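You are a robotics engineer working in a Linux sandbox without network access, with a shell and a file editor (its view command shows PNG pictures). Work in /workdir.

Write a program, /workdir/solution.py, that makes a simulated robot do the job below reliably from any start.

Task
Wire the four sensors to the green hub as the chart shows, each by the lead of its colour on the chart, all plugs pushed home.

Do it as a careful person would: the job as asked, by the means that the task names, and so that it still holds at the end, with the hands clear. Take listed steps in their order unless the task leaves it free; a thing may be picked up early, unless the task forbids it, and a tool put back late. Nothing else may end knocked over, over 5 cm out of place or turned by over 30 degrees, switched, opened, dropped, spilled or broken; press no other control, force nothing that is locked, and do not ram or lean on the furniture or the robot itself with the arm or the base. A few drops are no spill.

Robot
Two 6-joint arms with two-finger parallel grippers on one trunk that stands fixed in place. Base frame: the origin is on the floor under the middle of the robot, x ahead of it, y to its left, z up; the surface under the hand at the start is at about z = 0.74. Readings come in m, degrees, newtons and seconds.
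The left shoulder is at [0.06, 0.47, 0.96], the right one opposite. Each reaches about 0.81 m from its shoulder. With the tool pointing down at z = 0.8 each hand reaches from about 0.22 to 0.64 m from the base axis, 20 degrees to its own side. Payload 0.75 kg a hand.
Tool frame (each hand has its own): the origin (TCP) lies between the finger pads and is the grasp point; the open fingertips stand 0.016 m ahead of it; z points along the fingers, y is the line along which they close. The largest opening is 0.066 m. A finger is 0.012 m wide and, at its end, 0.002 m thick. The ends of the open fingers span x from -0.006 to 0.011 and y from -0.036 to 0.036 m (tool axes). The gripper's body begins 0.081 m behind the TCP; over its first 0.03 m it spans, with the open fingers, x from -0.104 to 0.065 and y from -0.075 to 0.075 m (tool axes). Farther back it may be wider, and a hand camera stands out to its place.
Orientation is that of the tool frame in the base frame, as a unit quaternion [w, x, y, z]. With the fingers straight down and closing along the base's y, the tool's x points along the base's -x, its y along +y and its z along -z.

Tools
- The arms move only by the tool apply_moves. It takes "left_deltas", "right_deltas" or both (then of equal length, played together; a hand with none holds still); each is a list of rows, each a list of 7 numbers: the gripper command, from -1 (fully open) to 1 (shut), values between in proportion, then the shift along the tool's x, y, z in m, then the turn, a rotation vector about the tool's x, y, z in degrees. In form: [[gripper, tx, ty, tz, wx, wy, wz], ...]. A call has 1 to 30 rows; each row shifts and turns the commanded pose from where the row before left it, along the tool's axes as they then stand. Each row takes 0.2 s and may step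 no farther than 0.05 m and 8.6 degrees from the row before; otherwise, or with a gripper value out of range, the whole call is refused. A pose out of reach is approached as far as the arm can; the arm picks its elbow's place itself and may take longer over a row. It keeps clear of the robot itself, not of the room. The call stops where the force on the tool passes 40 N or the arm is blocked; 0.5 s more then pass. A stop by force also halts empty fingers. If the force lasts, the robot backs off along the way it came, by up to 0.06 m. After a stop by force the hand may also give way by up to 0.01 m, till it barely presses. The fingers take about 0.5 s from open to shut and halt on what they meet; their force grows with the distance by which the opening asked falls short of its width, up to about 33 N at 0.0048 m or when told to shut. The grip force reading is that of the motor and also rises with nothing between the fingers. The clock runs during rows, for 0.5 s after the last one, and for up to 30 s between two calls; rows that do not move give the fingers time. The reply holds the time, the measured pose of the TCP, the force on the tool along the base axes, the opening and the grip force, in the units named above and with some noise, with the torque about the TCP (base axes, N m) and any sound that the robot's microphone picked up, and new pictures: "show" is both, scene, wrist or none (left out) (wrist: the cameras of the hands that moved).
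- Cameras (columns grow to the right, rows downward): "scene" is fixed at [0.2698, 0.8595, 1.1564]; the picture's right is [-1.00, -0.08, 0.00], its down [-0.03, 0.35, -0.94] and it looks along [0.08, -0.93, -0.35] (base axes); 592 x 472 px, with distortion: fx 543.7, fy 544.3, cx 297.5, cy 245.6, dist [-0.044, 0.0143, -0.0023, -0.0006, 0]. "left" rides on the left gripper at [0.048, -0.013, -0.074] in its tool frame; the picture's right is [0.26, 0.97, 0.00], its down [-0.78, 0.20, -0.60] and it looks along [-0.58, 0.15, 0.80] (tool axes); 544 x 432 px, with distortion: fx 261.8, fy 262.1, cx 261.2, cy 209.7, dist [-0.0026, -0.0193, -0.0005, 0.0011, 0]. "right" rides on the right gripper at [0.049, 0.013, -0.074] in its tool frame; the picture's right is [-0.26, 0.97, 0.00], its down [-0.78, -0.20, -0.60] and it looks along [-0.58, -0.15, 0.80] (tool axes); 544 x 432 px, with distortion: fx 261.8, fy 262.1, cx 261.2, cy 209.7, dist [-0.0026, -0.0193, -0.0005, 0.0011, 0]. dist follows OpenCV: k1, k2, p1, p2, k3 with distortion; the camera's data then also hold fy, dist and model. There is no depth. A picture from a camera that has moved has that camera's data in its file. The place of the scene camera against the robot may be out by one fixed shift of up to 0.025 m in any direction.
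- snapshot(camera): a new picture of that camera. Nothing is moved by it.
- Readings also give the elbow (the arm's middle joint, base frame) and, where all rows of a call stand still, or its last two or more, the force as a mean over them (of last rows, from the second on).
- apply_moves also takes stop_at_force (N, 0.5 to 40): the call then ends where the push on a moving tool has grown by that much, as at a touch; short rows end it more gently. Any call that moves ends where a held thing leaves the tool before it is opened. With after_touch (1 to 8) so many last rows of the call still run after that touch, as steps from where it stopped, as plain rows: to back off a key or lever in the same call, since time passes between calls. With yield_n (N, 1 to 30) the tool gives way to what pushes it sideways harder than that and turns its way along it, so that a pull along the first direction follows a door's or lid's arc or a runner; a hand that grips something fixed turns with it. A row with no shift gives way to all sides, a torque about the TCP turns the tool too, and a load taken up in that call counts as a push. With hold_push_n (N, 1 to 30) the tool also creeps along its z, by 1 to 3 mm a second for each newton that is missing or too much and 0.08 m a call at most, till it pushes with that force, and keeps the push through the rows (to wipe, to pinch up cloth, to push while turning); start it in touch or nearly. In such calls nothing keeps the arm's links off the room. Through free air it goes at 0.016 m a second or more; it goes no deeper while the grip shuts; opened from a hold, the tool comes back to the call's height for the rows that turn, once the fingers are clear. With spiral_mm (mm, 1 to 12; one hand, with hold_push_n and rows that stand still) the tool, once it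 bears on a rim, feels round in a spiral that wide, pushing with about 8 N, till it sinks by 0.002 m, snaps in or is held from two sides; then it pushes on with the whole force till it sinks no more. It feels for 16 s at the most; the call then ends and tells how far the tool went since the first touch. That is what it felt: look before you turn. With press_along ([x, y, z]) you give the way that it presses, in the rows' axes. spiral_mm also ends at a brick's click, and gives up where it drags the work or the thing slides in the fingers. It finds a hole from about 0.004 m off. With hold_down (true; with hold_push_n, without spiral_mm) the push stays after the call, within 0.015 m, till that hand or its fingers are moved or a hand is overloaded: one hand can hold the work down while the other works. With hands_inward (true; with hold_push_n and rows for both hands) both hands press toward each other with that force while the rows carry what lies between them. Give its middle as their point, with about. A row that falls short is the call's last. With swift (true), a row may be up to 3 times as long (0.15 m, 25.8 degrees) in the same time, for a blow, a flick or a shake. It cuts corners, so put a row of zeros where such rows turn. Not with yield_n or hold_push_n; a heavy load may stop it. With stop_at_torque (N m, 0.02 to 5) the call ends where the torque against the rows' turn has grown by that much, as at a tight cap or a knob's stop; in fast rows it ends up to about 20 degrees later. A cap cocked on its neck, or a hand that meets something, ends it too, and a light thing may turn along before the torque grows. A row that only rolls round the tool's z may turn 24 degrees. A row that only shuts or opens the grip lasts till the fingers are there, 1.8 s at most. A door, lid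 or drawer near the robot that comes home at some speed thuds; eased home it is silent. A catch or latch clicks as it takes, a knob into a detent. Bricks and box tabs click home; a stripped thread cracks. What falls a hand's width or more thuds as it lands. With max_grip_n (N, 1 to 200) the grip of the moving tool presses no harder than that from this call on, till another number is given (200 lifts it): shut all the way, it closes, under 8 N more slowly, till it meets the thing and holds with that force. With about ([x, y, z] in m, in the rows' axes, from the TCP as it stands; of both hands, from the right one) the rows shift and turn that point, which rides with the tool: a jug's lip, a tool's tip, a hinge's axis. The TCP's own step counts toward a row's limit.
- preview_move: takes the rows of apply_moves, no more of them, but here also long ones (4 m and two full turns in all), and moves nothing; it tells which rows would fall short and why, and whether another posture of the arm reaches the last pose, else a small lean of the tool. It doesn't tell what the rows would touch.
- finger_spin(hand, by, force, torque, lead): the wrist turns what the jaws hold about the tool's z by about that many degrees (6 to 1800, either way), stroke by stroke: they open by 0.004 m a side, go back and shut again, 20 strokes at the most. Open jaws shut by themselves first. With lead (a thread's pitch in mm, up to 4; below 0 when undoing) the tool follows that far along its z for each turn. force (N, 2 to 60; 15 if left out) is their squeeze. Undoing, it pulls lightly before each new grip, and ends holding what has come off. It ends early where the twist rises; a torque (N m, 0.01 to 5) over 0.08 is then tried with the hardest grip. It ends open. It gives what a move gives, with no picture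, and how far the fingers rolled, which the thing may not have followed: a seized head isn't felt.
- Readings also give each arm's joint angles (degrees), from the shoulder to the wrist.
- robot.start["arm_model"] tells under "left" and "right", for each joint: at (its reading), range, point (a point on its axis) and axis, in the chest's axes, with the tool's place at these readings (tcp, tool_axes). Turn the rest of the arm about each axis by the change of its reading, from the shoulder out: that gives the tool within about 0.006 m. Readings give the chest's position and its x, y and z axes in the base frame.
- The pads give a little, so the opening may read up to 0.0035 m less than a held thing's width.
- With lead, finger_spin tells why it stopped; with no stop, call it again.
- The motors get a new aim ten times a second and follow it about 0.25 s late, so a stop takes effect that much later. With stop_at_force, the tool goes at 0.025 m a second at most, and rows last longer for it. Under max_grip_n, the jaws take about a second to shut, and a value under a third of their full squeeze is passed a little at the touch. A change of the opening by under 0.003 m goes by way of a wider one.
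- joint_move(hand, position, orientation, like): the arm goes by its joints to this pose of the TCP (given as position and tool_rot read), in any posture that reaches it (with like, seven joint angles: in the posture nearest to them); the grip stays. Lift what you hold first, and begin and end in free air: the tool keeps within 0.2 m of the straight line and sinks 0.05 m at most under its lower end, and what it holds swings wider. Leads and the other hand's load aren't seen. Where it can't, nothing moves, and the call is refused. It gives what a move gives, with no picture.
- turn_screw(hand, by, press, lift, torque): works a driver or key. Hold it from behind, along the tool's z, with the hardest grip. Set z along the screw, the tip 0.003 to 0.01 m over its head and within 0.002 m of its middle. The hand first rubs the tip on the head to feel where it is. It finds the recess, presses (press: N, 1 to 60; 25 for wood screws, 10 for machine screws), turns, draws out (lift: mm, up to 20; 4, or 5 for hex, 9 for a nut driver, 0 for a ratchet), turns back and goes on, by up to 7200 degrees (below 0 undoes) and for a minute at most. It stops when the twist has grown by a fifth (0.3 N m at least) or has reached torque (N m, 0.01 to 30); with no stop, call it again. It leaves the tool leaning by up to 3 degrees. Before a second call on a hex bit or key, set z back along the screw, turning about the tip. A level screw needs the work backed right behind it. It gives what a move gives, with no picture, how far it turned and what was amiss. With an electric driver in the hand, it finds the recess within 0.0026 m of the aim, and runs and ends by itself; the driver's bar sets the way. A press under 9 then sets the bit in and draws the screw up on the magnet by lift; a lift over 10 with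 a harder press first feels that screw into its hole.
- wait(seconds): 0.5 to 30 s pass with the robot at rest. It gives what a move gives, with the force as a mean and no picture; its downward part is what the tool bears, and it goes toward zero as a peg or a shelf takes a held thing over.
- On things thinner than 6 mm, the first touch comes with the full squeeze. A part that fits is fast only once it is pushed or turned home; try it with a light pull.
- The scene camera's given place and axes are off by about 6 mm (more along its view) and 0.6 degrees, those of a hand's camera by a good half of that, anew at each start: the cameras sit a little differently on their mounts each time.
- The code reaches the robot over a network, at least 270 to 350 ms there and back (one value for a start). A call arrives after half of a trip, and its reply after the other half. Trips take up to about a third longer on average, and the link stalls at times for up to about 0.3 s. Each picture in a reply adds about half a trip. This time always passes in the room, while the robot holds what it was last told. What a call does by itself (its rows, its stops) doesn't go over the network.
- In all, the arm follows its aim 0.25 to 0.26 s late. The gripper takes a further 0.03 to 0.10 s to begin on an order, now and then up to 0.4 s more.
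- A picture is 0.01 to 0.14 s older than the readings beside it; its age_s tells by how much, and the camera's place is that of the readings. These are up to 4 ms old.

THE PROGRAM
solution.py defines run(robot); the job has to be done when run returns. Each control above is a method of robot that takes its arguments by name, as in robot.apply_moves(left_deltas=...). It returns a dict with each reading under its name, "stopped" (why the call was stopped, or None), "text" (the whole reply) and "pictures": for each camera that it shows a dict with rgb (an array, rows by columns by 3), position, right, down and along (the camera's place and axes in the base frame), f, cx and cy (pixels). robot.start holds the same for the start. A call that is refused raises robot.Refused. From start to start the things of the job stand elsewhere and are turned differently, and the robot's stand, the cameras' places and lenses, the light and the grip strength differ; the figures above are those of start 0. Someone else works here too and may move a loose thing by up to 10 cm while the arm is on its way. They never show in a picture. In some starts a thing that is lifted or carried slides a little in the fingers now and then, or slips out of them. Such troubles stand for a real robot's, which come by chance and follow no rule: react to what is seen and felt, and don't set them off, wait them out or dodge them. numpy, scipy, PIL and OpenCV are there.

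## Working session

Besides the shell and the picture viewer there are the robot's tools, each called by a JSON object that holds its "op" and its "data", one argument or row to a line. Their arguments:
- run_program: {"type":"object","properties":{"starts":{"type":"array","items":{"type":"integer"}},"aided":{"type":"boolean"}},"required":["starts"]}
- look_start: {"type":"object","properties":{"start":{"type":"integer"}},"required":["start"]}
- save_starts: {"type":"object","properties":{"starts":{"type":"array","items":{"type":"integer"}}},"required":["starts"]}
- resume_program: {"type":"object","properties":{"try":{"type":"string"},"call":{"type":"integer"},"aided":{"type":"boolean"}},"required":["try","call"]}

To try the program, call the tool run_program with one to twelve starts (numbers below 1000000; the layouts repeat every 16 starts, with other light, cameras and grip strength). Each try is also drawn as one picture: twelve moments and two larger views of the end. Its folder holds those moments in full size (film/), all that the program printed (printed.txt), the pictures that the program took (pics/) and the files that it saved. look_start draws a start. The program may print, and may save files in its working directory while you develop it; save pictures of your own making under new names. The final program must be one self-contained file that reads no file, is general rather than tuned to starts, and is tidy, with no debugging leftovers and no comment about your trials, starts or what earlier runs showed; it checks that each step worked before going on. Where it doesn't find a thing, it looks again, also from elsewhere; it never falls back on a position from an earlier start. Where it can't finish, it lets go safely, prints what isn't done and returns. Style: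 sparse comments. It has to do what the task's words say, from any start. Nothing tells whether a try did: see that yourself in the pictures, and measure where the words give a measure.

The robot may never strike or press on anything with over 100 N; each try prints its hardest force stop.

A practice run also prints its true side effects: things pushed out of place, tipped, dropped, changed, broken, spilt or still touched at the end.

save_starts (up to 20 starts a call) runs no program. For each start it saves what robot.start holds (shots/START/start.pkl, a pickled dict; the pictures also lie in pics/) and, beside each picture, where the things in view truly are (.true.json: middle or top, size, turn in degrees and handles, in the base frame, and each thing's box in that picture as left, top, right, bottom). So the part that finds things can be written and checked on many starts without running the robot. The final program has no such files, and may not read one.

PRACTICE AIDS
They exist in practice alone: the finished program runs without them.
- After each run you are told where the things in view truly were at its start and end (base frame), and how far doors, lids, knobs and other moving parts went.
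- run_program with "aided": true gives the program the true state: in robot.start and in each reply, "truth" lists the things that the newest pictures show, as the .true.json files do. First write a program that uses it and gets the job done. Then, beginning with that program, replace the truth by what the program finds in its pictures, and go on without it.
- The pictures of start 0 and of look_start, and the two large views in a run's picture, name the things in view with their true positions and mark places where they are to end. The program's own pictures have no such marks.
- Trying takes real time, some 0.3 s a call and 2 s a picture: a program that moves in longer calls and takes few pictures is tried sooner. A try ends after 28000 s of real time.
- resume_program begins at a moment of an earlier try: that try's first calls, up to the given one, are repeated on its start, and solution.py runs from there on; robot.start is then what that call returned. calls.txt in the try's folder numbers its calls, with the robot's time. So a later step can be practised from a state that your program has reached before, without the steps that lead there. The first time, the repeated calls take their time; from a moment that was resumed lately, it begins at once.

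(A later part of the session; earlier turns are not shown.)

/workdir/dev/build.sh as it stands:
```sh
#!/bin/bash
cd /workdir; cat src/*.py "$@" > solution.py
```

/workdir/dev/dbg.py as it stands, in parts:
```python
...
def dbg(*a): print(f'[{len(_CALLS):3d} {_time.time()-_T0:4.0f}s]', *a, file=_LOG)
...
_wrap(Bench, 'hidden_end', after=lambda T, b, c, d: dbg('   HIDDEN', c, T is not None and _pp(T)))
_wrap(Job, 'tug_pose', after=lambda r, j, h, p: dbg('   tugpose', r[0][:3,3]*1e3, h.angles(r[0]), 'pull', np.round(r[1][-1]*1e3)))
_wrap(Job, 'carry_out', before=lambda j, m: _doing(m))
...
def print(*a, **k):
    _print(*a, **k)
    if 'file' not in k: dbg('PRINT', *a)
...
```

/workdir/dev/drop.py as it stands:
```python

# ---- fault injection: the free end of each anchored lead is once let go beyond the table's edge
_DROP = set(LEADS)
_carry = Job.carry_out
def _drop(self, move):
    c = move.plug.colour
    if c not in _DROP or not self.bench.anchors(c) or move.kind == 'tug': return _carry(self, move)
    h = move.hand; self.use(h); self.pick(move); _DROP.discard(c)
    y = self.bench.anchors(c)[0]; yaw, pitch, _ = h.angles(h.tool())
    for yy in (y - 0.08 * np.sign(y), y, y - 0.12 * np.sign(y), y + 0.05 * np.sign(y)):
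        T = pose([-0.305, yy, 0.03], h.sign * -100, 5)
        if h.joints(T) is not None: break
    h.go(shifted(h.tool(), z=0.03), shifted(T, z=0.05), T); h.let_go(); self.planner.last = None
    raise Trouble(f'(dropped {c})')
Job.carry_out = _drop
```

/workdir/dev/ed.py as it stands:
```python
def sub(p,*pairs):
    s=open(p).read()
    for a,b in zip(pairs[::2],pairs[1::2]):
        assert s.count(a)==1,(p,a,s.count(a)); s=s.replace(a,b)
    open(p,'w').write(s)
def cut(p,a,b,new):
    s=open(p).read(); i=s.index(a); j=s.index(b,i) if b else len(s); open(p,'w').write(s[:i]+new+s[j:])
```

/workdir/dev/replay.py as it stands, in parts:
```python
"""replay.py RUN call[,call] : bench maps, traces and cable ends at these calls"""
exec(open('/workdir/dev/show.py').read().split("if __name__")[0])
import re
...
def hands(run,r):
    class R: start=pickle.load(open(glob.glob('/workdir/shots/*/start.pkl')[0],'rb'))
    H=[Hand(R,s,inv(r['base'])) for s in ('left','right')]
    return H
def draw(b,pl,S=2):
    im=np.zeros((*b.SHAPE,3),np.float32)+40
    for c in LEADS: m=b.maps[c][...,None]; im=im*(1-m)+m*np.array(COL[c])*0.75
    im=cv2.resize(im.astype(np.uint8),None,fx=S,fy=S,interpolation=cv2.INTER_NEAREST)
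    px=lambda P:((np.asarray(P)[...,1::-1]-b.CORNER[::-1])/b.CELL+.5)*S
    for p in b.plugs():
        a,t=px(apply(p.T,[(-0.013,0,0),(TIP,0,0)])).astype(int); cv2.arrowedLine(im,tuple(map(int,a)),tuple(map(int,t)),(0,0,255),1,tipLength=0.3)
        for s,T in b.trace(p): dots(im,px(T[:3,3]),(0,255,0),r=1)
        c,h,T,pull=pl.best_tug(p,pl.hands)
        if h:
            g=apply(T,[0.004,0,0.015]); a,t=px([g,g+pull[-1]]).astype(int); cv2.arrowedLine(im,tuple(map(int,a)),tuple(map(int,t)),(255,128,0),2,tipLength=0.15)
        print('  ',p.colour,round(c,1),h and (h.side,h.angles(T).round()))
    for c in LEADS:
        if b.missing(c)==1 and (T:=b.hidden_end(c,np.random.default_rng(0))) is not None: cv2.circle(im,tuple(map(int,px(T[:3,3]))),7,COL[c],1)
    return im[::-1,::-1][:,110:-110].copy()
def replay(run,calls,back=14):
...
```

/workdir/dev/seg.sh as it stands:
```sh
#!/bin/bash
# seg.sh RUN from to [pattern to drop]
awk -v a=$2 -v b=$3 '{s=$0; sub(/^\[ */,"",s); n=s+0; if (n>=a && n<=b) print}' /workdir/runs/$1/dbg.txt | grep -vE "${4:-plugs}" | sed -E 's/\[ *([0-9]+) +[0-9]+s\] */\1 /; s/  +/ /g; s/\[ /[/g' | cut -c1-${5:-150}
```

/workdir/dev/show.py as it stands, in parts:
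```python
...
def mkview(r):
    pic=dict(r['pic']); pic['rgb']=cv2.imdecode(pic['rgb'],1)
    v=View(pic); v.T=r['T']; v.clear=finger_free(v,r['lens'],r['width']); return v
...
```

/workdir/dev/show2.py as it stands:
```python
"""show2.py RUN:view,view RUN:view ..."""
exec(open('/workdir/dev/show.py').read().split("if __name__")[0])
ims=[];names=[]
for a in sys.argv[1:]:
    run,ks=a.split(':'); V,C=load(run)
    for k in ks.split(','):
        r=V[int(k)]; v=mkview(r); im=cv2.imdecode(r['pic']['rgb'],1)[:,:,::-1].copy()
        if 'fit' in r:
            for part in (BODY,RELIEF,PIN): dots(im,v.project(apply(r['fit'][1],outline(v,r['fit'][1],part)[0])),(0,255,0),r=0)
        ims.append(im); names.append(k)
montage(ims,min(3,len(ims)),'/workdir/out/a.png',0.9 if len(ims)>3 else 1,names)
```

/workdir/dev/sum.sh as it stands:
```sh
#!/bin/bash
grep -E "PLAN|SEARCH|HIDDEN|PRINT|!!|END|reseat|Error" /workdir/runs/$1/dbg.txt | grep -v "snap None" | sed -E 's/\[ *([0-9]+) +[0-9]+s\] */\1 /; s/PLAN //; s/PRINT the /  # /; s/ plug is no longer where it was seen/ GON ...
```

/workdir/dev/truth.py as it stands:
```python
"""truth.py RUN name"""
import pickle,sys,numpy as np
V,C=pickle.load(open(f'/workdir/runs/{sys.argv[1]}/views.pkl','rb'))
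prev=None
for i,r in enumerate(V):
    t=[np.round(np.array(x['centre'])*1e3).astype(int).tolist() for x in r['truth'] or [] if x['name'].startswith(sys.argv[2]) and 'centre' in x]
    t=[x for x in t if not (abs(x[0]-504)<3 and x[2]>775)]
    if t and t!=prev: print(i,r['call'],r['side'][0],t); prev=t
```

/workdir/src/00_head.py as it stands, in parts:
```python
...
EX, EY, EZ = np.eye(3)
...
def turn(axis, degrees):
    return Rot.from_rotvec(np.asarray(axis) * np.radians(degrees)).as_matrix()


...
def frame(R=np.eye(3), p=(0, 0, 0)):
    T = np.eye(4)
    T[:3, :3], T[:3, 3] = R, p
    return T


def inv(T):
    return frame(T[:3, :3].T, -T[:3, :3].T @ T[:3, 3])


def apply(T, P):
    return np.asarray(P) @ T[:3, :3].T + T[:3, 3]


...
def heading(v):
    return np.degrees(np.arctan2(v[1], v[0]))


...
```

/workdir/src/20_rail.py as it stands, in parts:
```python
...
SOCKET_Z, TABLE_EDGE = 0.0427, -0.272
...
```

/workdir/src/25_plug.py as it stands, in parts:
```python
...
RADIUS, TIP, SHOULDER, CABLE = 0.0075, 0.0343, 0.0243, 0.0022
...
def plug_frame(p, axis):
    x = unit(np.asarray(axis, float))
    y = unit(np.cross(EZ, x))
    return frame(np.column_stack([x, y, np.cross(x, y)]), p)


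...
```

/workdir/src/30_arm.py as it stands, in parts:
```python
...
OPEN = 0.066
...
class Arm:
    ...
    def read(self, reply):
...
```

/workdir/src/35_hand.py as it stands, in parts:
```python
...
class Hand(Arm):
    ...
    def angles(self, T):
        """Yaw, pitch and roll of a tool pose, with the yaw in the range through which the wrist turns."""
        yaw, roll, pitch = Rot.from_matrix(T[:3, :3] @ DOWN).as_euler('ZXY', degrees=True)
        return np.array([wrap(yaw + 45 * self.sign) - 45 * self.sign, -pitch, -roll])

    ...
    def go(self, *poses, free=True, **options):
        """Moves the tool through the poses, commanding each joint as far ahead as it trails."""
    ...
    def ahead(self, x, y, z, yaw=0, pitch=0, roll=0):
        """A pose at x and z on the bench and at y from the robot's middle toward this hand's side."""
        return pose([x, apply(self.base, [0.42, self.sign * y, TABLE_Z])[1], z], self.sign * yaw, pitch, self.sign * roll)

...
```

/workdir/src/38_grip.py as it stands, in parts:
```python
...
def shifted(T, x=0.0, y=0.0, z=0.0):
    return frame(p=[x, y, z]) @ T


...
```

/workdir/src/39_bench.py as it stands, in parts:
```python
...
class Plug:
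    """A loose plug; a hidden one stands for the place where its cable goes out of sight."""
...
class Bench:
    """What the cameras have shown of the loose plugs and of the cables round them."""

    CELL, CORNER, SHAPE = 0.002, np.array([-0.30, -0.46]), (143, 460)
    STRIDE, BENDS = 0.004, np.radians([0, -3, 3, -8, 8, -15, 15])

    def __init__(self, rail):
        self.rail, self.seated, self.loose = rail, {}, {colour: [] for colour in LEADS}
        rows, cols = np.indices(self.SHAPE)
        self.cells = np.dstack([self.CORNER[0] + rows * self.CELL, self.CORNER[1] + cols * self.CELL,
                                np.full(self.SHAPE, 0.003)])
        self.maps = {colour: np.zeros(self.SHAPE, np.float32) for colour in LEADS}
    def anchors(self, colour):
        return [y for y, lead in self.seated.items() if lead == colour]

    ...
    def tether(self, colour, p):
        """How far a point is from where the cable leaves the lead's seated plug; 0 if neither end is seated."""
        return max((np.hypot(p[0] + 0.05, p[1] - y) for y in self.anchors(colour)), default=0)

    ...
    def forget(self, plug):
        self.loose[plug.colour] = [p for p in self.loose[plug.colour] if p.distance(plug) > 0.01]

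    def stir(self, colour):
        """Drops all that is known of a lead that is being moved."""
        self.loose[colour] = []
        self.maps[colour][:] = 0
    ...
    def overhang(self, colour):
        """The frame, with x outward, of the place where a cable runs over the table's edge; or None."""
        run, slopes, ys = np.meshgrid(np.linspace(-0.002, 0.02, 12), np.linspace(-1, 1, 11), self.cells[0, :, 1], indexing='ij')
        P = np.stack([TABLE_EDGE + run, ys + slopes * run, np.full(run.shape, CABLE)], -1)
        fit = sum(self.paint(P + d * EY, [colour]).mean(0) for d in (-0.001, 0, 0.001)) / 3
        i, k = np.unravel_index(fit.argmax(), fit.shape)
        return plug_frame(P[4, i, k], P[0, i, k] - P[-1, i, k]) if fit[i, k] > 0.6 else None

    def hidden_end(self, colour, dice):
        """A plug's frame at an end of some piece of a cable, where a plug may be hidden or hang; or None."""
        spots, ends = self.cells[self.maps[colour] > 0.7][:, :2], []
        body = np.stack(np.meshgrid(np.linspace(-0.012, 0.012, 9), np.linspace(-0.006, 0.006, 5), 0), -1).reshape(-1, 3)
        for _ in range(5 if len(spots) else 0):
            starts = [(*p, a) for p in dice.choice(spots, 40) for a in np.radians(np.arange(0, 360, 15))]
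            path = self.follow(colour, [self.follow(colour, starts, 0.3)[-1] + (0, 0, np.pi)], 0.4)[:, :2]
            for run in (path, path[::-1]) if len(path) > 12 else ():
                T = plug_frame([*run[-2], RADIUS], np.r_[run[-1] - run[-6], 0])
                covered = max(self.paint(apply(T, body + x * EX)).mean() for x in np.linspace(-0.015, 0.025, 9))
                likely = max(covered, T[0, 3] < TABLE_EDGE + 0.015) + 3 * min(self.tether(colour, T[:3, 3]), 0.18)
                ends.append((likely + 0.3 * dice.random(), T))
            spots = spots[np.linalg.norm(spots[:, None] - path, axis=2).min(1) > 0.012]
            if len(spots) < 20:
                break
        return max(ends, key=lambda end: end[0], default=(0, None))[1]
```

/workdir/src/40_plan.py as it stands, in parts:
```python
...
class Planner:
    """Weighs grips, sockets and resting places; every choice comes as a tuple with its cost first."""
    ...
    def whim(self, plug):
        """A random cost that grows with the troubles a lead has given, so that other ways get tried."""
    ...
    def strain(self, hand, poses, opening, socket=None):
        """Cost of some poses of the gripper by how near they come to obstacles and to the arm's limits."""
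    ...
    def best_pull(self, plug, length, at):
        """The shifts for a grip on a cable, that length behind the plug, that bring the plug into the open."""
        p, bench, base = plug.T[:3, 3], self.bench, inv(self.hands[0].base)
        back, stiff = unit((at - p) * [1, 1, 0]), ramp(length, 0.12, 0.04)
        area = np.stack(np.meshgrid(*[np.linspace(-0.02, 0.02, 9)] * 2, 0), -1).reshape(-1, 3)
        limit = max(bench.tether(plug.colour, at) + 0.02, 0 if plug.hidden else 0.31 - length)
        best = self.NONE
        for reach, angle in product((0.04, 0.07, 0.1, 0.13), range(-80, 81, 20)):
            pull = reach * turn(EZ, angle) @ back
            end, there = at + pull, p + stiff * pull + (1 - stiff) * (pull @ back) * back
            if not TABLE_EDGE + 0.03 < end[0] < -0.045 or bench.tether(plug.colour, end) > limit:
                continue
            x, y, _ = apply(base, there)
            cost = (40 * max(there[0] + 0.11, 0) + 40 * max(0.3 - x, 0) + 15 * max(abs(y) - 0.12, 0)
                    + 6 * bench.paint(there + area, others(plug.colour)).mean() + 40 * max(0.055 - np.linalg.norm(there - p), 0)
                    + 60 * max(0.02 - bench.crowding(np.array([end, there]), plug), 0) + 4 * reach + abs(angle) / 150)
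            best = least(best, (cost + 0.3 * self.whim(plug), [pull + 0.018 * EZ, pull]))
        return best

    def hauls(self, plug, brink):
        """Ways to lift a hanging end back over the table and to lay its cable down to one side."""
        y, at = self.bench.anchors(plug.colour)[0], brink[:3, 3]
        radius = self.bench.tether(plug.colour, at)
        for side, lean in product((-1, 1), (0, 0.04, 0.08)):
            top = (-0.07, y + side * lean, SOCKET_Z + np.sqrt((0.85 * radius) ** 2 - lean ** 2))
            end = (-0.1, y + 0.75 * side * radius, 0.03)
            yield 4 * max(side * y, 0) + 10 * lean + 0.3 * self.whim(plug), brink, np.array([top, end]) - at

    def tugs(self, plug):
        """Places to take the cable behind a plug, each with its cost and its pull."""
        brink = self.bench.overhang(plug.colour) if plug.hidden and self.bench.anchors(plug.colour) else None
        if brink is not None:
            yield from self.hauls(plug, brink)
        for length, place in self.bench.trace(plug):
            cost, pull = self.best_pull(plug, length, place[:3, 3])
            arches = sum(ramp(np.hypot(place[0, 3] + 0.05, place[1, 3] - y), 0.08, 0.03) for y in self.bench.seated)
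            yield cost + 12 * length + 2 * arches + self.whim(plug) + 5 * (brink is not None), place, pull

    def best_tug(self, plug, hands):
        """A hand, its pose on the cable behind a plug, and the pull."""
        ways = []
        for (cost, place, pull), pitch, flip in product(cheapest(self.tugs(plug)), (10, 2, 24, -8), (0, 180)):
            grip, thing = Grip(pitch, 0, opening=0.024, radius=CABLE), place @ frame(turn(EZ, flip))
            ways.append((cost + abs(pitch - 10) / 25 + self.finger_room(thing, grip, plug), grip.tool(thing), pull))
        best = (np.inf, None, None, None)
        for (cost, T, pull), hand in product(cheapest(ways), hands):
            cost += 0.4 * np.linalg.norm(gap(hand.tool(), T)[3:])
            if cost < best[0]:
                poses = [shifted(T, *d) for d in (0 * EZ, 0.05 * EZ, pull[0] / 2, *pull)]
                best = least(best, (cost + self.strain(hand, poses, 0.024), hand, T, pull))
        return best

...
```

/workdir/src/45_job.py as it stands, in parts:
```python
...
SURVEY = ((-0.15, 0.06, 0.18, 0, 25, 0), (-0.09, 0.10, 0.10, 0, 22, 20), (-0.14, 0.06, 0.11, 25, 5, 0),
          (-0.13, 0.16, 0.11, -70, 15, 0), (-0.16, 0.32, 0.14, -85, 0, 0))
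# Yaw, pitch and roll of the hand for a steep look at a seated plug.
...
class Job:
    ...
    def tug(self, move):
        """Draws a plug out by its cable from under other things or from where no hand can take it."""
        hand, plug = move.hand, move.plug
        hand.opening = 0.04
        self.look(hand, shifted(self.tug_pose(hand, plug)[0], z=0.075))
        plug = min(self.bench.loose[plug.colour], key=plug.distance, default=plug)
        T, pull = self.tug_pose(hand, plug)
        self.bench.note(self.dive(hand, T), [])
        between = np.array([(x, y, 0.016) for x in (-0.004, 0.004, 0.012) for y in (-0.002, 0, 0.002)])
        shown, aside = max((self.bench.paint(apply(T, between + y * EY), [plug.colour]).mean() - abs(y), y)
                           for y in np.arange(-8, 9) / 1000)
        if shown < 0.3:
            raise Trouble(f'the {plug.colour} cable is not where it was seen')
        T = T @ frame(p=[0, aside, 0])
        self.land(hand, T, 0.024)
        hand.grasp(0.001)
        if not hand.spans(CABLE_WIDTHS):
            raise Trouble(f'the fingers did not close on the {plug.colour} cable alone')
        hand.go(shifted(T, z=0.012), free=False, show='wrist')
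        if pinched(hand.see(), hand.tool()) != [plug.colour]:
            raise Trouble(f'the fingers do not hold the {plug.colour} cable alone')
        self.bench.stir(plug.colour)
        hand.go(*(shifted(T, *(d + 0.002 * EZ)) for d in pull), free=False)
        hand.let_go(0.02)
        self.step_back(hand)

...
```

```bash
cd /workdir && dev/sum.sh 020_start48 110 | awk '$1<=222' ; python3 dev/truth.py 020_start48 "pink plug" | awk '$2>=60 && $2<=225' | cut -c1-100; dev/seg.sh 020_start48 100 222 "plugs|view|press|held" 150 | grep -A9 tugpose | grep -E "tugpose|go|grasp" | tail -40
```

```text
15 connect r black -177,-166 h62 f0 y-255 p18 r0 a0 o28
42 SEARCH black 0
47 connect l pink -177,132 h-75 f0 y255 p18 r0 a0 o28
77 SEARCH pink 0
82 SEARCH pink 1
90 HIDDEN pink [-264.   250.2    7.5] h91 el0
94 tug l pink -264,250 h91 f0H y21 
106 SEARCH pink 0
111 SEARCH pink 1
119 HIDDEN pink [-272.9  201.1    7.5] h-166 el0
123 tug l pink -273,201 h-166 f0H y21 
135 SEARCH pink 0
140 SEARCH pink 1
148 HIDDEN pink [-272.   208.3    7.5] h-169 el0
152 tug l pink -272,208 h-169 f0H y21 
159   # fingers did not close on the pink cable alone
162 tug l pink -272,208 h-169 f0H y21 
174 SEARCH pink 0
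179 SEARCH pink 1
187 HIDDEN pink [-271.   211.     7.5] h-177 el0
191 tug l pink -271,211 h-177 f0H y21 
203 SEARCH pink 0
208 tug l pink -266,226 h136 f0 y21 
220 SEARCH pink 0
27 61 l [[299, 204, 747], [472, 345, 783]]
28 64 l [[296, 198, 748], [479, 344, 782]]
29 68 l [[280, 163, 748], [489, 345, 782]]
30 77 l [[248, 120, 748]]
44 102 l [[251, 124, 748]]
45 106 l [[220, 205, 714]]
46 107 l [[221, 304, 528]]
47 108 l [[245, 283, 527]]
48 109 l [[242, 278, 527]]
49 110 l [[241, 278, 527]]
59 131 l [[243, 285, 542]]
60 135 l [[222, 237, 717]]
61 136 l [[239, 363, 536]]
62 137 l [[227, 309, 526]]
63 138 l [[240, 248, 530]]
64 139 l [[240, 283, 525]]
73 156 l [[231, 296, 525]]
74 162 l [[237, 275, 525]]
77 170 l [[239, 276, 540]]
78 174 l [[221, 246, 709]]
79 175 l [[226, 366, 534]]
80 176 l [[218, 338, 528]]
81 177 l [[234, 293, 523]]
82 178 l [[240, 309, 523]]
83 179 l [[242, 283, 523]]
84 183 r [[242, 291, 523]]
92 199 l [[245, 294, 538]]
93 203 l [[250, 321, 747]]
101 216 l [[254, 322, 755]]
102 220 l [[293, 213, 748]]
157 go [-255.7 211.6 27.2] [31. -8. -0.] err [1. -0.2 0.6] [0.1 0.2 -0.5] F [-6.4 6.2 5.3] w 23.7
158 go [-257.1 210.8 16.2] [31. -8. -0.] err [1. -0.2 2.2] [0.4 -0.3 0.3] F [2.8 1.6 13.1] w 23.3
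159 grasp 0.001 w 0.0
160 grasp 0.03 w 29.3
162 tugpose [-260.2 204.7 16.2] [21.8 -8. -0. ] pull [166. -114. 28.]
163 go [-260.2 204.7 91.2] [21.8 -8. -0. ] err [-1. -1.2 -1.7] [-0.2 0.5 0.1] F [-4.2 3.6 2.6] w 39.9
163 tugpose [-260.2 204.7 16.2] [21.8 -8. -0. ] pull [166. -114. 28.]
164 grasp 0.002 w 2.0
165 go [-257.5 205.8 37.2] [21.8 -8. -0. ] err [-1.5 1.7 0.5] [-0.1 0. 0. ] F [2.6 -0.9 6.6] w 2.0
166 grasp 0.028 w 28.1
167 go [-258.8 205.3 27.2] [21.8 -8. -0. ] err [0.7 0.4 -0.1] [0.1 -0.3 0.3] F [-3.9 4.2 6.3] w 24.0
168 go [-260.2 204.7 16.2] [21.8 -8. -0. ] err [-0.9 1.5 -1.1] [0. -0.2 -0.1] F [2.3 0.1 11.3] w 23.7
169 grasp 0.001 w 2.5
170 go [-260.2 204.7 28.2] [21.8 -8. -0. ] err [2.3 -1.2 2.8] [0.3 -0.6 0.2] F [-0.1 1.4 -9.7] w 2.3
171 go [-94.2 90.6 46. ] [21.8 -8. -0. ] err [-1.8 1.1 -4.7] [-0.2 0.4 -0.2] F [-9.6 7.3 3.5] w 2.3
172 grasp 0.02 w 20.5
191 tugpose [-262.3 212. 16.6] [0. 2. -0.] pull [166. -122. 28.]
192 go [-262.3 212. 91.6] [0. 2. -0.] err [1.4 -0.3 0.8] [0.2 -0.3 -0.4] F [-6.4 4.1 1. ] w 40.2
192 tugpose [-262.4 215.9 16.6] [11.3 2. -0. ] pull [166. -125. 28.]
193 grasp 0.002 w 2.0
194 go [-263.1 215.8 37.6] [11.3 2. -0. ] err [-1.1 1.5 1.1] [-0.3 -0.4 0.6] F [2.1 -1.3 6.3] w 2.0
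195 grasp 0.028 w 27.9
196 go [-262.7 215.9 27.6] [11.3 2. -0. ] err [1.8 -1.3 0.1] [0.2 -0.1 -0.1] F [-6.2 3.7 5.5] w 23.9
197 go [-262.4 215.9 16.6] [11.3 2. -0. ] err [-1. 1.3 -0.1] [0.2 -0.1 -0.1] F [2.4 -1.4 6.8] w 23.9
198 grasp 0.001 w 2.5
199 go [-262.4 215.9 28.6] [11.3 2. -0. ] err [2. -4. 3.8] [1. -0.5 0.2] F [0.1 -0.8 -10.4] w 2.5
200 go [-96.4 91. 46.4] [11.3 2. -0. ] err [-0.7 1.8 -5.2] [-0.1 0.4 0.3] F [-9.5 8.7 4.7] w 2.5
201 grasp 0.02 w 20.3
208 tugpose [-238. 193.2 17.6] [-48.6 10. 0. ] pull [47. -121. 0.]
209 go [-238. 193.2 92.6] [-48.6 10. 0. ] err [1.6 -0.1 3.9] [-0.3 0.1 -0.2] F [8.6 -5.1 -5.2] w 40.4
209 tugpose [-242.6 202.4 16.6] [-51.6 2. -0. ] pull [57. -117. 0.]
210 grasp 0.002 w 1.8
211 go [-243.1 203. 37.6] [-51.6 2. -0. ] err [-1.8 0.3 -3.1] [0.2 0.2 -0.3] F [0.8 -1.8 6.1] w 1.8
212 grasp 0.028 w 28.0
213 go [-242.9 202.7 27.6] [-51.6 2. -0. ] err [0.1 -0.4 0.3] [0. -0.3 -0.2] F [-7.3 4.3 5.4] w 23.7
214 go [-242.6 202.4 16.6] [-51.6 2. -0. ] err [1.2 0.5 0.4] [-0.2 -0. 0.8] F [-7.1 3.7 6.4] w 23.7
215 grasp 0.001 w 2.5
216 go [-242.6 202.4 28.6] [-51.6 2. -0. ] err [0.8 -0.8 2.1] [-0.2 -0.5 0.5] F [8.3 -5. -9.6] w 2.5
217 go [-185.3 85.7 18.6] [-51.6 2. -0. ] err [-3.1 6.8 -3.4] [-0.5 0.8 0.5] F [-8.2 9.9 11.8] w 2.5
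218 grasp 0.02 w 19.7
```

```bash
cd /workdir && dev/seg.sh 020_start47 335 347 "plugs|press|held" 120 | grep -E "view|tugpose" ; python3 dev/show2.py 020_start47:124,125,126
```

```text
335 view 123 left edges False corr [0.2 -0.3 -0.2]
337 view 124 left edges False corr [0.1 -0.5 -0.3]
337 tugpose [-76.3 413. 17.6] [0. 10. -0.] pull [-96. -87. 0.]
338 view 125 left edges False corr [0.1 -0.5 -0.3]
338 tugpose [-100.2 411.9 17.6] [-1.2 10. -0. ] pull [-96. -87. 0.]
341 view 126 left edges False corr [0. -0.7 -0.3]
347 view 127 left edges False corr [0.1 -0.5 -0.3]
347 tugpose [-52.3 415. 17.6] [0. 10. -0.] pull [-100. -84. 0.]
```

View /workdir/out/a.png

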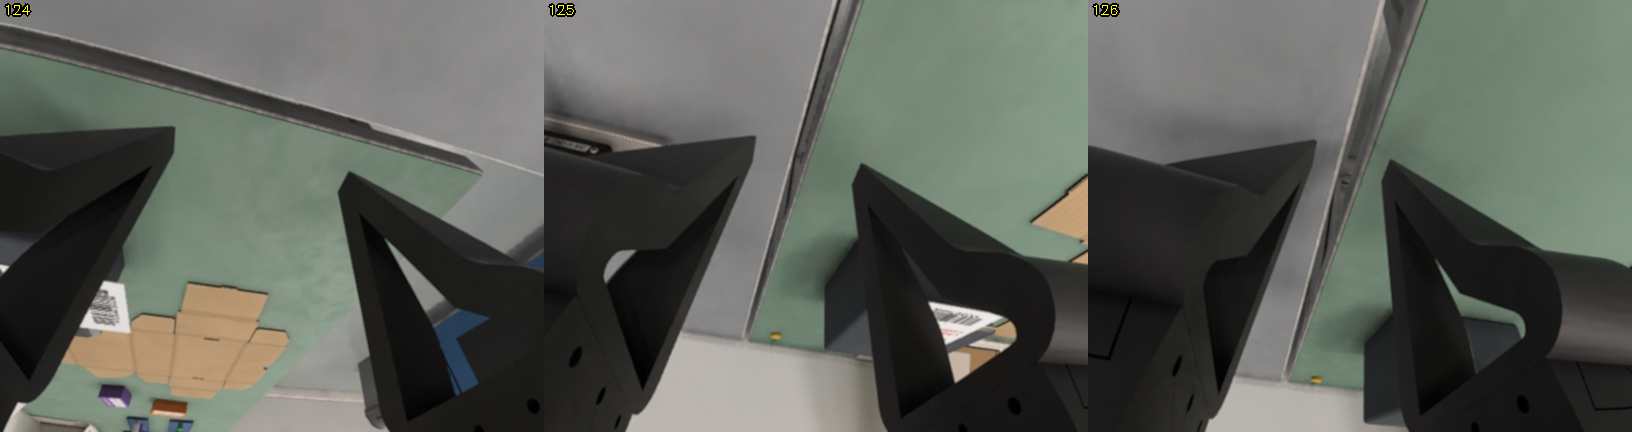

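```bash
cd /workdir && cat > /tmp/e.py <<'E'
exec(open('/workdir/dev/ed.py').read())
sub('src/39_bench.py',
"CELL, CORNER, SHAPE = 0.002, np.array([-0.30, -0.46]), (143, 460)",
"CELL, CORNER, SHAPE = 0.002, np.array([TABLE_EDGE + 0.002, -0.4]), (128, 400)",
"np.meshgrid(np.linspace(-0.002, 0.02, 12),", "np.meshgrid(np.linspace(0.002, 0.022, 11),",
"return plug_frame(P[4, i, k], P[0, i, k] - P[-1, i, k])", "return plug_frame(P[3, i, k], P[0, i, k] - P[-1, i, k])",
"""        spots, ends = self.cells[self.maps[colour] > 0.7][:, :2], []
""","""        spots, ends = self.cells[self.maps[colour] > 0.7][:, :2], []
        spots = spots[self.tether(colour, spots.T) + 0 * spots[:, 0] < 0.4]
""")
sub('src/39_bench.py',
"""        spots, ends = self.cells[self.maps[colour] > 0.7][:, :2], []
        spots = spots[self.tether(colour, spots.T) + 0 * spots[:, 0] < 0.4]
""","""        spots, ends = self.cells[(self.maps[colour] > 0.7) & (self.tether(colour, self.cells) < 0.4)][:, :2], []
""",
"np.hypot(p[0] + 0.05, p[1] - y) for y in self.anchors(colour)", "np.hypot(p[..., 0] + 0.05, p[..., 1] - y) for y in self.anchors(colour)")
sub('src/40_plan.py',
'"""The shifts for a grip on a cable, that length behind the plug, that bring the plug into the open."""',
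'"""The moves for a grip on a cable, that length behind the plug, that bring the plug into the open."""',
"[pull + 0.018 * EZ, pull]))", "[frame(p=pull + 0.018 * EZ), frame(p=pull)]))",
'"""Ways to lift a hanging end back over the table and to lay its cable down to one side."""',
'"""Ways to lift a hanging end back over the table and to lay it down along the rail."""',
"        y, at = self.bench.anchors(plug.colour)[0], brink[:3, 3]\n        radius = self.bench.tether(plug.colour, at)\n",
"        y, radius = self.bench.anchors(plug.colour)[0], self.bench.tether(plug.colour, brink[:3, 3])\n",
"            end = (-0.1, y + 0.75 * side * radius, 0.03)\n            yield 4 * max(side * y, 0) + 10 * lean + 0.3 * self.whim(plug), brink, np.array([top, end]) - at\n",
"            end = (-0.11, y + 0.75 * side * radius, 0.03)\n            pull = [frame(turn(EZ, side * yaw), p) @ inv(brink) for yaw, p in ((130, top), (100, end))]\n            yield 4 * max(side * y, 0) + 10 * lean + 0.3 * self.whim(plug), brink, pull\n",
"poses = [shifted(T, *d) for d in (0 * EZ, 0.05 * EZ, pull[0] / 2, *pull)]",
"poses = [T, shifted(T, z=0.05), *(P @ T for P in pull)]")
sub('src/45_job.py',
"hand.go(*(shifted(T, *(d + 0.002 * EZ)) for d in pull), free=False)", "hand.go(*(shifted(P @ T, z=0.002) for P in pull), free=False)",
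"""          (-0.13, 0.16, 0.11, -70, 15, 0), (-0.16, 0.32, 0.14, -85, 0, 0))""",
"""          (-0.22, 0.08, 0.11, 0, -5, 0), (-0.13, 0.16, 0.11, -70, 15, 0), (-0.16, 0.32, 0.14, -85, 0, 0))""",
"""        hand, plug = move.hand, move.plug
        hand.opening = 0.04
""","""        hand, plug = move.hand, move.plug
        plug.fails += plug.hidden
        if plug.hidden and plug.fails > 1:
            self.bench.forget(plug)
        hand.opening = 0.04
""")
sub('dev/dbg.py', "'pull', np.round(r[1][-1]*1e3))", "'to', np.round((r[1][-1] @ r[0])[:3,3]*1e3), h.angles(r[1][-1] @ r[0]))")
sub('dev/replay.py', "a,t=px([g,g+pull[-1]])", "a,t=px([g,apply(pull[-1],g)])", "[:,110:-110]", "[:,50:-50]")
E
python3 /tmp/e.py && dev/build.sh dev/dbg.py && cat > /tmp/t.py <<'E'
src=open('/workdir/dev/replay.py').read(); exec(src[:src.rindex("if __name__")])
for run,calls in (('020_start48',[123,162,191,472]),):
    for call,b,r in replay(run,calls):
        H=hands(run,r); pl=Planner(H,b)
        brink=b.overhang('pink'); print(call, brink is not None and (brink[:3,3].round(3), round(heading(brink[:,0]))))
        if brink is None: continue
        p=Plug('pink',brink,1.2,mkview(r),True)
        for y0 in (0.255,):
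            c,h,T,pull=pl.best_tug(p,H)
            print('  ',round(c,1),h and (h.side,h.angles(T).round(),[((P@T)[:3,3].round(3),h.angles(P@T).round()) for P in pull]))
    for h in H:
        T=h.ahead(*SURVEY[3]); print(h.side,pl.strain(h,[T],OPEN),apply(inv(h.base),T[:3,3]))
# reach of hauls for every anchor
for y0 in (0.255,0.155,0.063,0.021,-0.021,-0.063,-0.155,-0.255):
    out=[]
    for dy,hd in ((0,180),(-0.06,-150),(0.06,150),(-0.1,-140),(0.1,140)):
        b.seated={y0:'pink'}; b.stir('pink'); brink=plug_frame([TABLE_EDGE+0.008,y0+dy,CABLE],turn(EZ,hd)@EX)
        b.overhang=lambda c: brink
        c,h,T,pull=pl.best_tug(Plug('pink',brink,1.2,mkview(r),True),H)
        out.append(f'{c:.1f}{h.side[0]}{(pull[-1]@T)[1,3]:+.2f}' if h else 'none')
    print(y0,out)
E
python3 /tmp/t.py
```

```text
123 (array([-0.264,  0.204,  0.002]), -169)
   0.4 ('left', array([11.,  2., -0.]), [(array([-0.068,  0.258,  0.244]), array([50.,  2.,  0.])), (array([-0.109,  0.094,  0.044]), array([80.,  2., -0.]))])
162 (array([-0.264,  0.204,  0.002]), -169)
   0.4 ('left', array([11.,  2., -0.]), [(array([-0.068,  0.258,  0.244]), array([50.,  2.,  0.])), (array([-0.109,  0.094,  0.044]), array([80.,  2., -0.]))])
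191 (array([-0.264,  0.212,  0.002]), 180)
   0.3 ('left', array([ 0.,  2., -0.]), [(array([-0.068,  0.258,  0.243]), array([50.,  2., -0.])), (array([-0.109,  0.095,  0.044]), array([80.,  2., -0.]))])
472 (array([-0.264,  0.183,  0.002]), -149)
   0.9 ('left', array([31., -8., -0.]), [(array([-0.066,  0.26 ,  0.249]), array([50., -8., -0.])), (array([-0.109,  0.092,  0.044]), array([80., -8.,  0.]))])
left 0.0 [0.29532175 0.07999233 0.85146336]
right 0.0 [ 0.2953316  -0.08000767  0.85146336]
0.255 ['0.3l+0.10', '0.9l+0.09', '0.9l+0.09', '1.0l+0.08', '1.0l+0.08']
0.155 ['0.3l-0.00', '0.9l-0.01', '0.9l-0.01', '1.5l-0.02', '1.0l-0.02']
0.063 ['0.6l+0.22', '1.3l-0.10', '0.9l-0.10', '1.0l-0.11', '1.0l-0.11']
0.021 ['0.4l+0.18', '1.3l+0.18', '1.3l+0.18', '1.3l+0.19', '1.1l+0.19']
-0.021 ['0.3l+0.14', '1.9l+0.14', '2.4l+0.14', '1.4l+0.15', '1.4l+0.15']
-0.063 ['0.7l+0.09', '1.6l+0.10', '1.9l+0.10', '2.0l+0.11', '2.3l+0.11']
-0.155 ['1.0r-0.31', '1.8r-0.32', '3.1r-0.32', '2.1r-0.33', '2.1r-0.33']
-0.255 ['0.3r-0.10', '0.9r-0.09', '0.9r-0.09', '1.0r-0.08', '1.0r-0.08']
```

```bash
cd /workdir && cat > /tmp/e.py <<'E'
exec(open('/workdir/dev/ed.py').read())
cut('src/40_plan.py', "        for side, lean in product((-1, 1), (0, 0.04, 0.08)):", "    def tugs(", """        for side, lean, reach in product((-1, 1), (0, 0.04, 0.08), (0.75, 0.5, 0.25)):
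            top = (-0.07, y + side * lean, SOCKET_Z + np.sqrt((0.85 * radius) ** 2 - lean ** 2))
            end = (-0.11, y + side * reach * radius, 0.03)
            pull = [frame(turn(EZ, side * yaw), p) @ inv(brink) for yaw, p in ((130, top), (100, end))]
            if side * end[1] < 0.16:
                yield 4 * max(side * y, 0) + 10 * lean + 0.75 - reach + 0.3 * self.whim(plug), brink, pull

""")
E
python3 /tmp/e.py && dev/build.sh dev/dbg.py && python3 /tmp/t.py | tail -8
```

```text
0.255 ['0.3l+0.10', '0.9l+0.09', '0.9l+0.09', '1.0l+0.08', '1.0l+0.08']
0.155 ['0.3l-0.00', '0.9l-0.01', '0.9l-0.01', '1.5l-0.02', '1.0l-0.02']
0.063 ['0.6l-0.04', '1.3l-0.10', '0.9l-0.10', '1.0l-0.11', '1.0l-0.11']
0.021 ['0.6l-0.08', '1.2l-0.08', '1.2l-0.08', '1.4l-0.09', '1.3l-0.09']
-0.021 ['0.3l+0.14', '1.9l+0.14', '2.4l+0.14', '1.4l+0.15', '1.4l+0.15']
-0.063 ['0.7l+0.09', '1.6l+0.10', '1.9l+0.10', '2.0l+0.11', '2.3l+0.11']
-0.155 ['0.8r-0.11', '1.4r-0.11', '2.8r-0.11', '2.9r-0.04', '1.8r-0.04']
-0.255 ['0.3r-0.10', '0.9r-0.09', '0.9r-0.09', '1.0r-0.08', '1.0r-0.08']
```

```bash
cd /workdir && dev/build.sh dev/dbg.py dev/drop.py && tail -5 solution.py
```

```text
        T = pose([-0.305, yy, 0.03], h.sign * -100, 5)
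        if h.joints(T) is not None: break
    h.go(shifted(h.tool(), z=0.03), shifted(T, z=0.05), T); h.let_go(); self.planner.last = None
    raise Trouble(f'(dropped {c})')
Job.carry_out = _drop
```

{"op": "run_program", "data": {
  "starts": [48,52,53],
  "aided": true
}}

```text
start 48: the program ran to its end; ended at 1096 s after 405 calls; force stops 0; side effects: none; picture: runs/021_start48/film.png
truly, at the start (base frame, m): pink lead middle [0.291, 0.34, 0.743]; pink plug middle [0.3, 0.204, 0.748], turned -167.0 degrees; pink plug middle [0.346, 0.216, 0.748], turned 26.0 degrees; teal lead middle [0.475, -0.114, 0.743]; teal plug middle [0.409, -0.006, 0.748], turned -143.0 degrees; teal plug middle [0.447, 0.023, 0.748], turned 38.0 degrees; yellow lead middle [0.375, 0.243, 0.743]; yellow plug middle [0.384, 0.107, 0.748], turned 16.0 degrees; yellow plug middle [0.43, 0.118, 0.748], turned 15.0 degrees; black lead middle [0.263, -0.176, 0.742]; black plug middle [0.305, -0.046, 0.747], turned -28.0 degrees; black plug middle [0.347, -0.069, 0.747], turned -28.0 degrees; wiring chart middle [0.748, -0.023, 0.873], turned -96.0 degrees
truly, at the end (base frame, m): pink lead middle [0.385, 0.227, 0.764]; pink plug middle [0.504, 0.111, 0.782], turned -85.0 degrees; pink plug middle [0.504, 0.345, 0.782], turned -93.0 degrees; teal lead middle [0.414, 0.117, 0.769]; teal plug middle [0.503, 0.028, 0.782], turned 82.0 degrees; teal plug middle [0.504, 0.244, 0.782], turned 92.0 degrees; yellow lead middle [0.407, 0.058, 0.769]; yellow plug middle [0.504, -0.065, 0.782], turned 88.0 degrees; yellow plug middle [0.504, 0.153, 0.782], turned -71.0 degrees; black lead middle [0.39, -0.055, 0.763]; black plug middle [0.504, 0.069, 0.782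], turned -92.0 degrees; black plug middle [0.504, -0.165, 0.782], turned -90.0 degrees; trial cell middle [0.399, -0.454, 0.756], turned -90.0 degrees; trial cell middle [0.399, -0.496, 0.756], turned -90.0 degrees; round lot divider middle [0.399, -0.538, 0.756], turned -90.0 degrees; sliding gripper head middle [0.555, -0.468, 0.828], slid to 0.0 (shut 0.0, open 0.149)
truly, parts that move: sliding gripper head slides from 0 (shut) to 149 (open) mm: 0 at the start, 0 to 0 on the way, 0 at the end
the left hand was stopped: out of reach
the teal plug is no longer where it was seen
the right hand was stopped: out of reach
the yellow plug is no longer where it was seen
the left hand was stopped: out of reach
the left hand was stopped: out of reach
All eight plugs are home.

start 52: the program ran to its end; ended at 1757 s after 588 calls; force stops 3, the hardest at 40 N; side effects: none; picture: runs/021_start52/film.png
truly, at the start (base frame, m): pink lead middle [0.269, 0.104, 0.743]; pink plug middle [0.284, -0.032, 0.747], turned -163.0 degrees; pink plug middle [0.33, -0.018, 0.747], turned -163.0 degrees; teal lead middle [0.413, -0.321, 0.744]; teal plug middle [0.409, -0.187, 0.747], turned 173.0 degrees; teal plug middle [0.454, -0.189, 0.748], turned 168.0 degrees; yellow lead middle [0.395, 0.178, 0.743]; yellow plug middle [0.395, 0.042, 0.748], turned 17.0 degrees; yellow plug middle [0.442, 0.05, 0.748], turned 11.0 degrees; black lead middle [0.354, -0.363, 0.744]; black plug middle [0.311, -0.229, 0.747], turned 9.0 degrees; black plug middle [0.361, -0.232, 0.747], turned 10.0 degrees; wiring chart middle [0.745, -0.188, 0.873], turned -99.0 degrees
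truly, at the end (base frame, m): pink lead middle [0.462, 0.081, 0.77]; pink plug middle [0.504, -0.039, 0.782], turned -91.0 degrees; pink plug middle [0.504, 0.195, 0.782], turned -91.0 degrees; teal lead middle [0.45, -0.077, 0.774]; teal plug middle [0.504, 0.095, 0.782], turned 90.0 degrees; teal plug middle [0.504, -0.123, 0.781], turned 65.0 degrees; yellow lead middle [0.444, -0.081, 0.79]; yellow plug middle [0.504, -0.215, 0.781], turned -91.0 degrees; yellow plug middle [0.504, 0.003, 0.781], turned 91.0 degrees; black lead middle [0.432, -0.167, 0.802]; black plug middle [0.503, -0.08, 0.782], turned -92.0 degrees; black plug middle [0.504, -0.315, 0.782], turned -90.0 degrees; address label middle [0.572, 0.49, 0.815], turned -90.0 degrees; trial cell middle [0.399, -0.604, 0.756], turned -90.0 degrees; brown mailer right inner wall middle [0.459, 0.591, 0.741], turned to -0.0 degrees (shut 90.0, open 0.0); trial cell middle [0.399, -0.646, 0.756], turned -90.0 degrees
truly, parts that move: sliding gripper head slides from 0 (shut) to 149 (open) mm: 0 at the start, 0 to 0 on the way, 0 at the end; brown mailer right inner wall turns from 90 (shut) to 0 (open) degrees: -0 at the start, -0 to -0 on the way, -0 at the end; brown mailer right wall top turns from 90 (shut) to 0 (open) degrees: -0 at the start, -0 to -0 on the way, -0 at the end; brown mailer right front ear turns from 90 (shut) to 0 (open) degrees: -0 at the start, -0 to -0 on the way, -0 at the end
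(dropped pink)
the yellow plug is no longer where it was seen
(dropped yellow)
the teal plug is no longer where it was seen
the teal plug does not sit well in the fingers
the left hand was stopped: out of reach
the black plug is no longer where it was seen
(dropped black)
the black cable is not where it was seen
the black plug is no longer where it was seen
the black plug is no longer where it was seen
the black plug cannot reach its socket as it is held
the black plug is no longer where it was seen
All eight plugs are home.

start 53: the program ran to its end; ended at 2153 s after 708 calls; force stops 2, the hardest at 40 N; side effects: sw black lead a on the floor; sw black lead b on the floor; picture: runs/021_start53/film.png
truly, at the start (base frame, m): pink lead middle [0.257, 0.22, 0.738]; pink plug middle [0.293, 0.088, 0.747], turned -153.0 degrees; pink plug middle [0.336, 0.11, 0.747], turned -153.0 degrees; teal lead middle [0.472, -0.337, 0.743]; teal plug middle [0.416, -0.213, 0.748], turned -164.0 degrees; teal plug middle [0.462, -0.2, 0.748], turned 16.0 degrees; yellow lead middle [0.375, 0.14, 0.743]; yellow plug middle [0.411, 0.008, 0.748], turned 33.0 degrees; yellow plug middle [0.454, 0.029, 0.748], turned 26.0 degrees; black lead middle [0.275, -0.269, 0.743]; black plug middle [0.28, -0.133, 0.748], turned -12.0 degrees; black plug middle [0.327, -0.143, 0.748], turned -5.0 degrees; sliding gripper head middle [0.555, -0.618, 0.828], slid to 0.0 (shut 0.0, open 0.149); trial cell middle [0.399, -0.604, 0.756], turned -90.0 degrees; wiring chart middle [0.745, -0.107, 0.873], turned -89.0 degrees; trial cell middle [0.399, -0.646, 0.756], turned -90.0 degrees
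truly, at the end (base frame, m): pink lead middle [0.422, 0.064, 0.77]; pink plug middle [0.504, -0.039, 0.781], turned -92.0 degrees; pink plug middle [0.504, 0.195, 0.782], turned -90.0 degrees; teal lead middle [0.425, -0.048, 0.777]; teal plug middle [0.504, 0.094, 0.782], turned -57.0 degrees; teal plug middle [0.504, -0.123, 0.782], turned -86.0 degrees; yellow lead middle [0.412, -0.073, 0.766]; yellow plug middle [0.504, -0.214, 0.782], turned 87.0 degrees; yellow plug middle [0.504, 0.004, 0.782], turned 91.0 degrees; black lead middle [0.292, -0.223, 0.003]; black plug middle [0.141, -0.278, 0.008], turned -61.0 degrees; trial cell middle [0.399, -0.604, 0.756], turned -90.0 degrees; trial cell middle [0.399, -0.646, 0.756], turned -90.0 degrees; brown mailer right inner wall middle [0.459, 0.591, 0.741], turned to -0.0 degrees (shut 90.0, open 0.0); sliding gripper head middle [0.555, -0.618, 0.828], slid to 0.0 (shut 0.0, open 0.149); brown mailer right front ear middle [0.377, 0.672, 0.741], turned to -0.0 degrees (shut 90.0, open 0.0)
truly, parts that move: sliding gripper head slides from 0 (shut) to 149 (open) mm: 0 at the start, 0 to 0 on the way, 0 at the end; brown mailer right inner wall turns from 90 (shut) to 0 (open) degrees: -0 at the start, -0 to -0 on the way, -0 at the end; brown mailer right wall top turns from 90 (shut) to 0 (open) degrees: -0 at the start, -0 to -0 on the way, -0 at the end; brown mailer right front ear turns from 90 (shut) to 0 (open) degrees: -0 at the start, -0 to -0 on the way, -0 at the end
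the black plug does not go into its socket
the black plug does not go into its socket
a cable lies across the yellow plug
the left hand was stopped: stopped in row 8 (left hand): the held thing left the tool; the commanded pose is now the measured one
the yellow plug is no longer where it was seen
the yellow plug is no longer where it was seen
the yellow plug is no longer where it was seen
the yellow plug is no longer where it was seen
the yellow plug is no longer where it was seen
the yellow plug is no longer where it was seen
the black cable cannot be gripped
the yellow plug is no longer where it was seen
the right hand was stopped: stopped in row 1 (right hand): the arm was blocked (arm near the robot's body); the commanded pose is now the measured one
the teal plug is no longer where it was seen
(dropped teal)
Not done: the black lead is not plugged into the grey sensor.
Not done: the black lead is not plugged into hub port 3.
```

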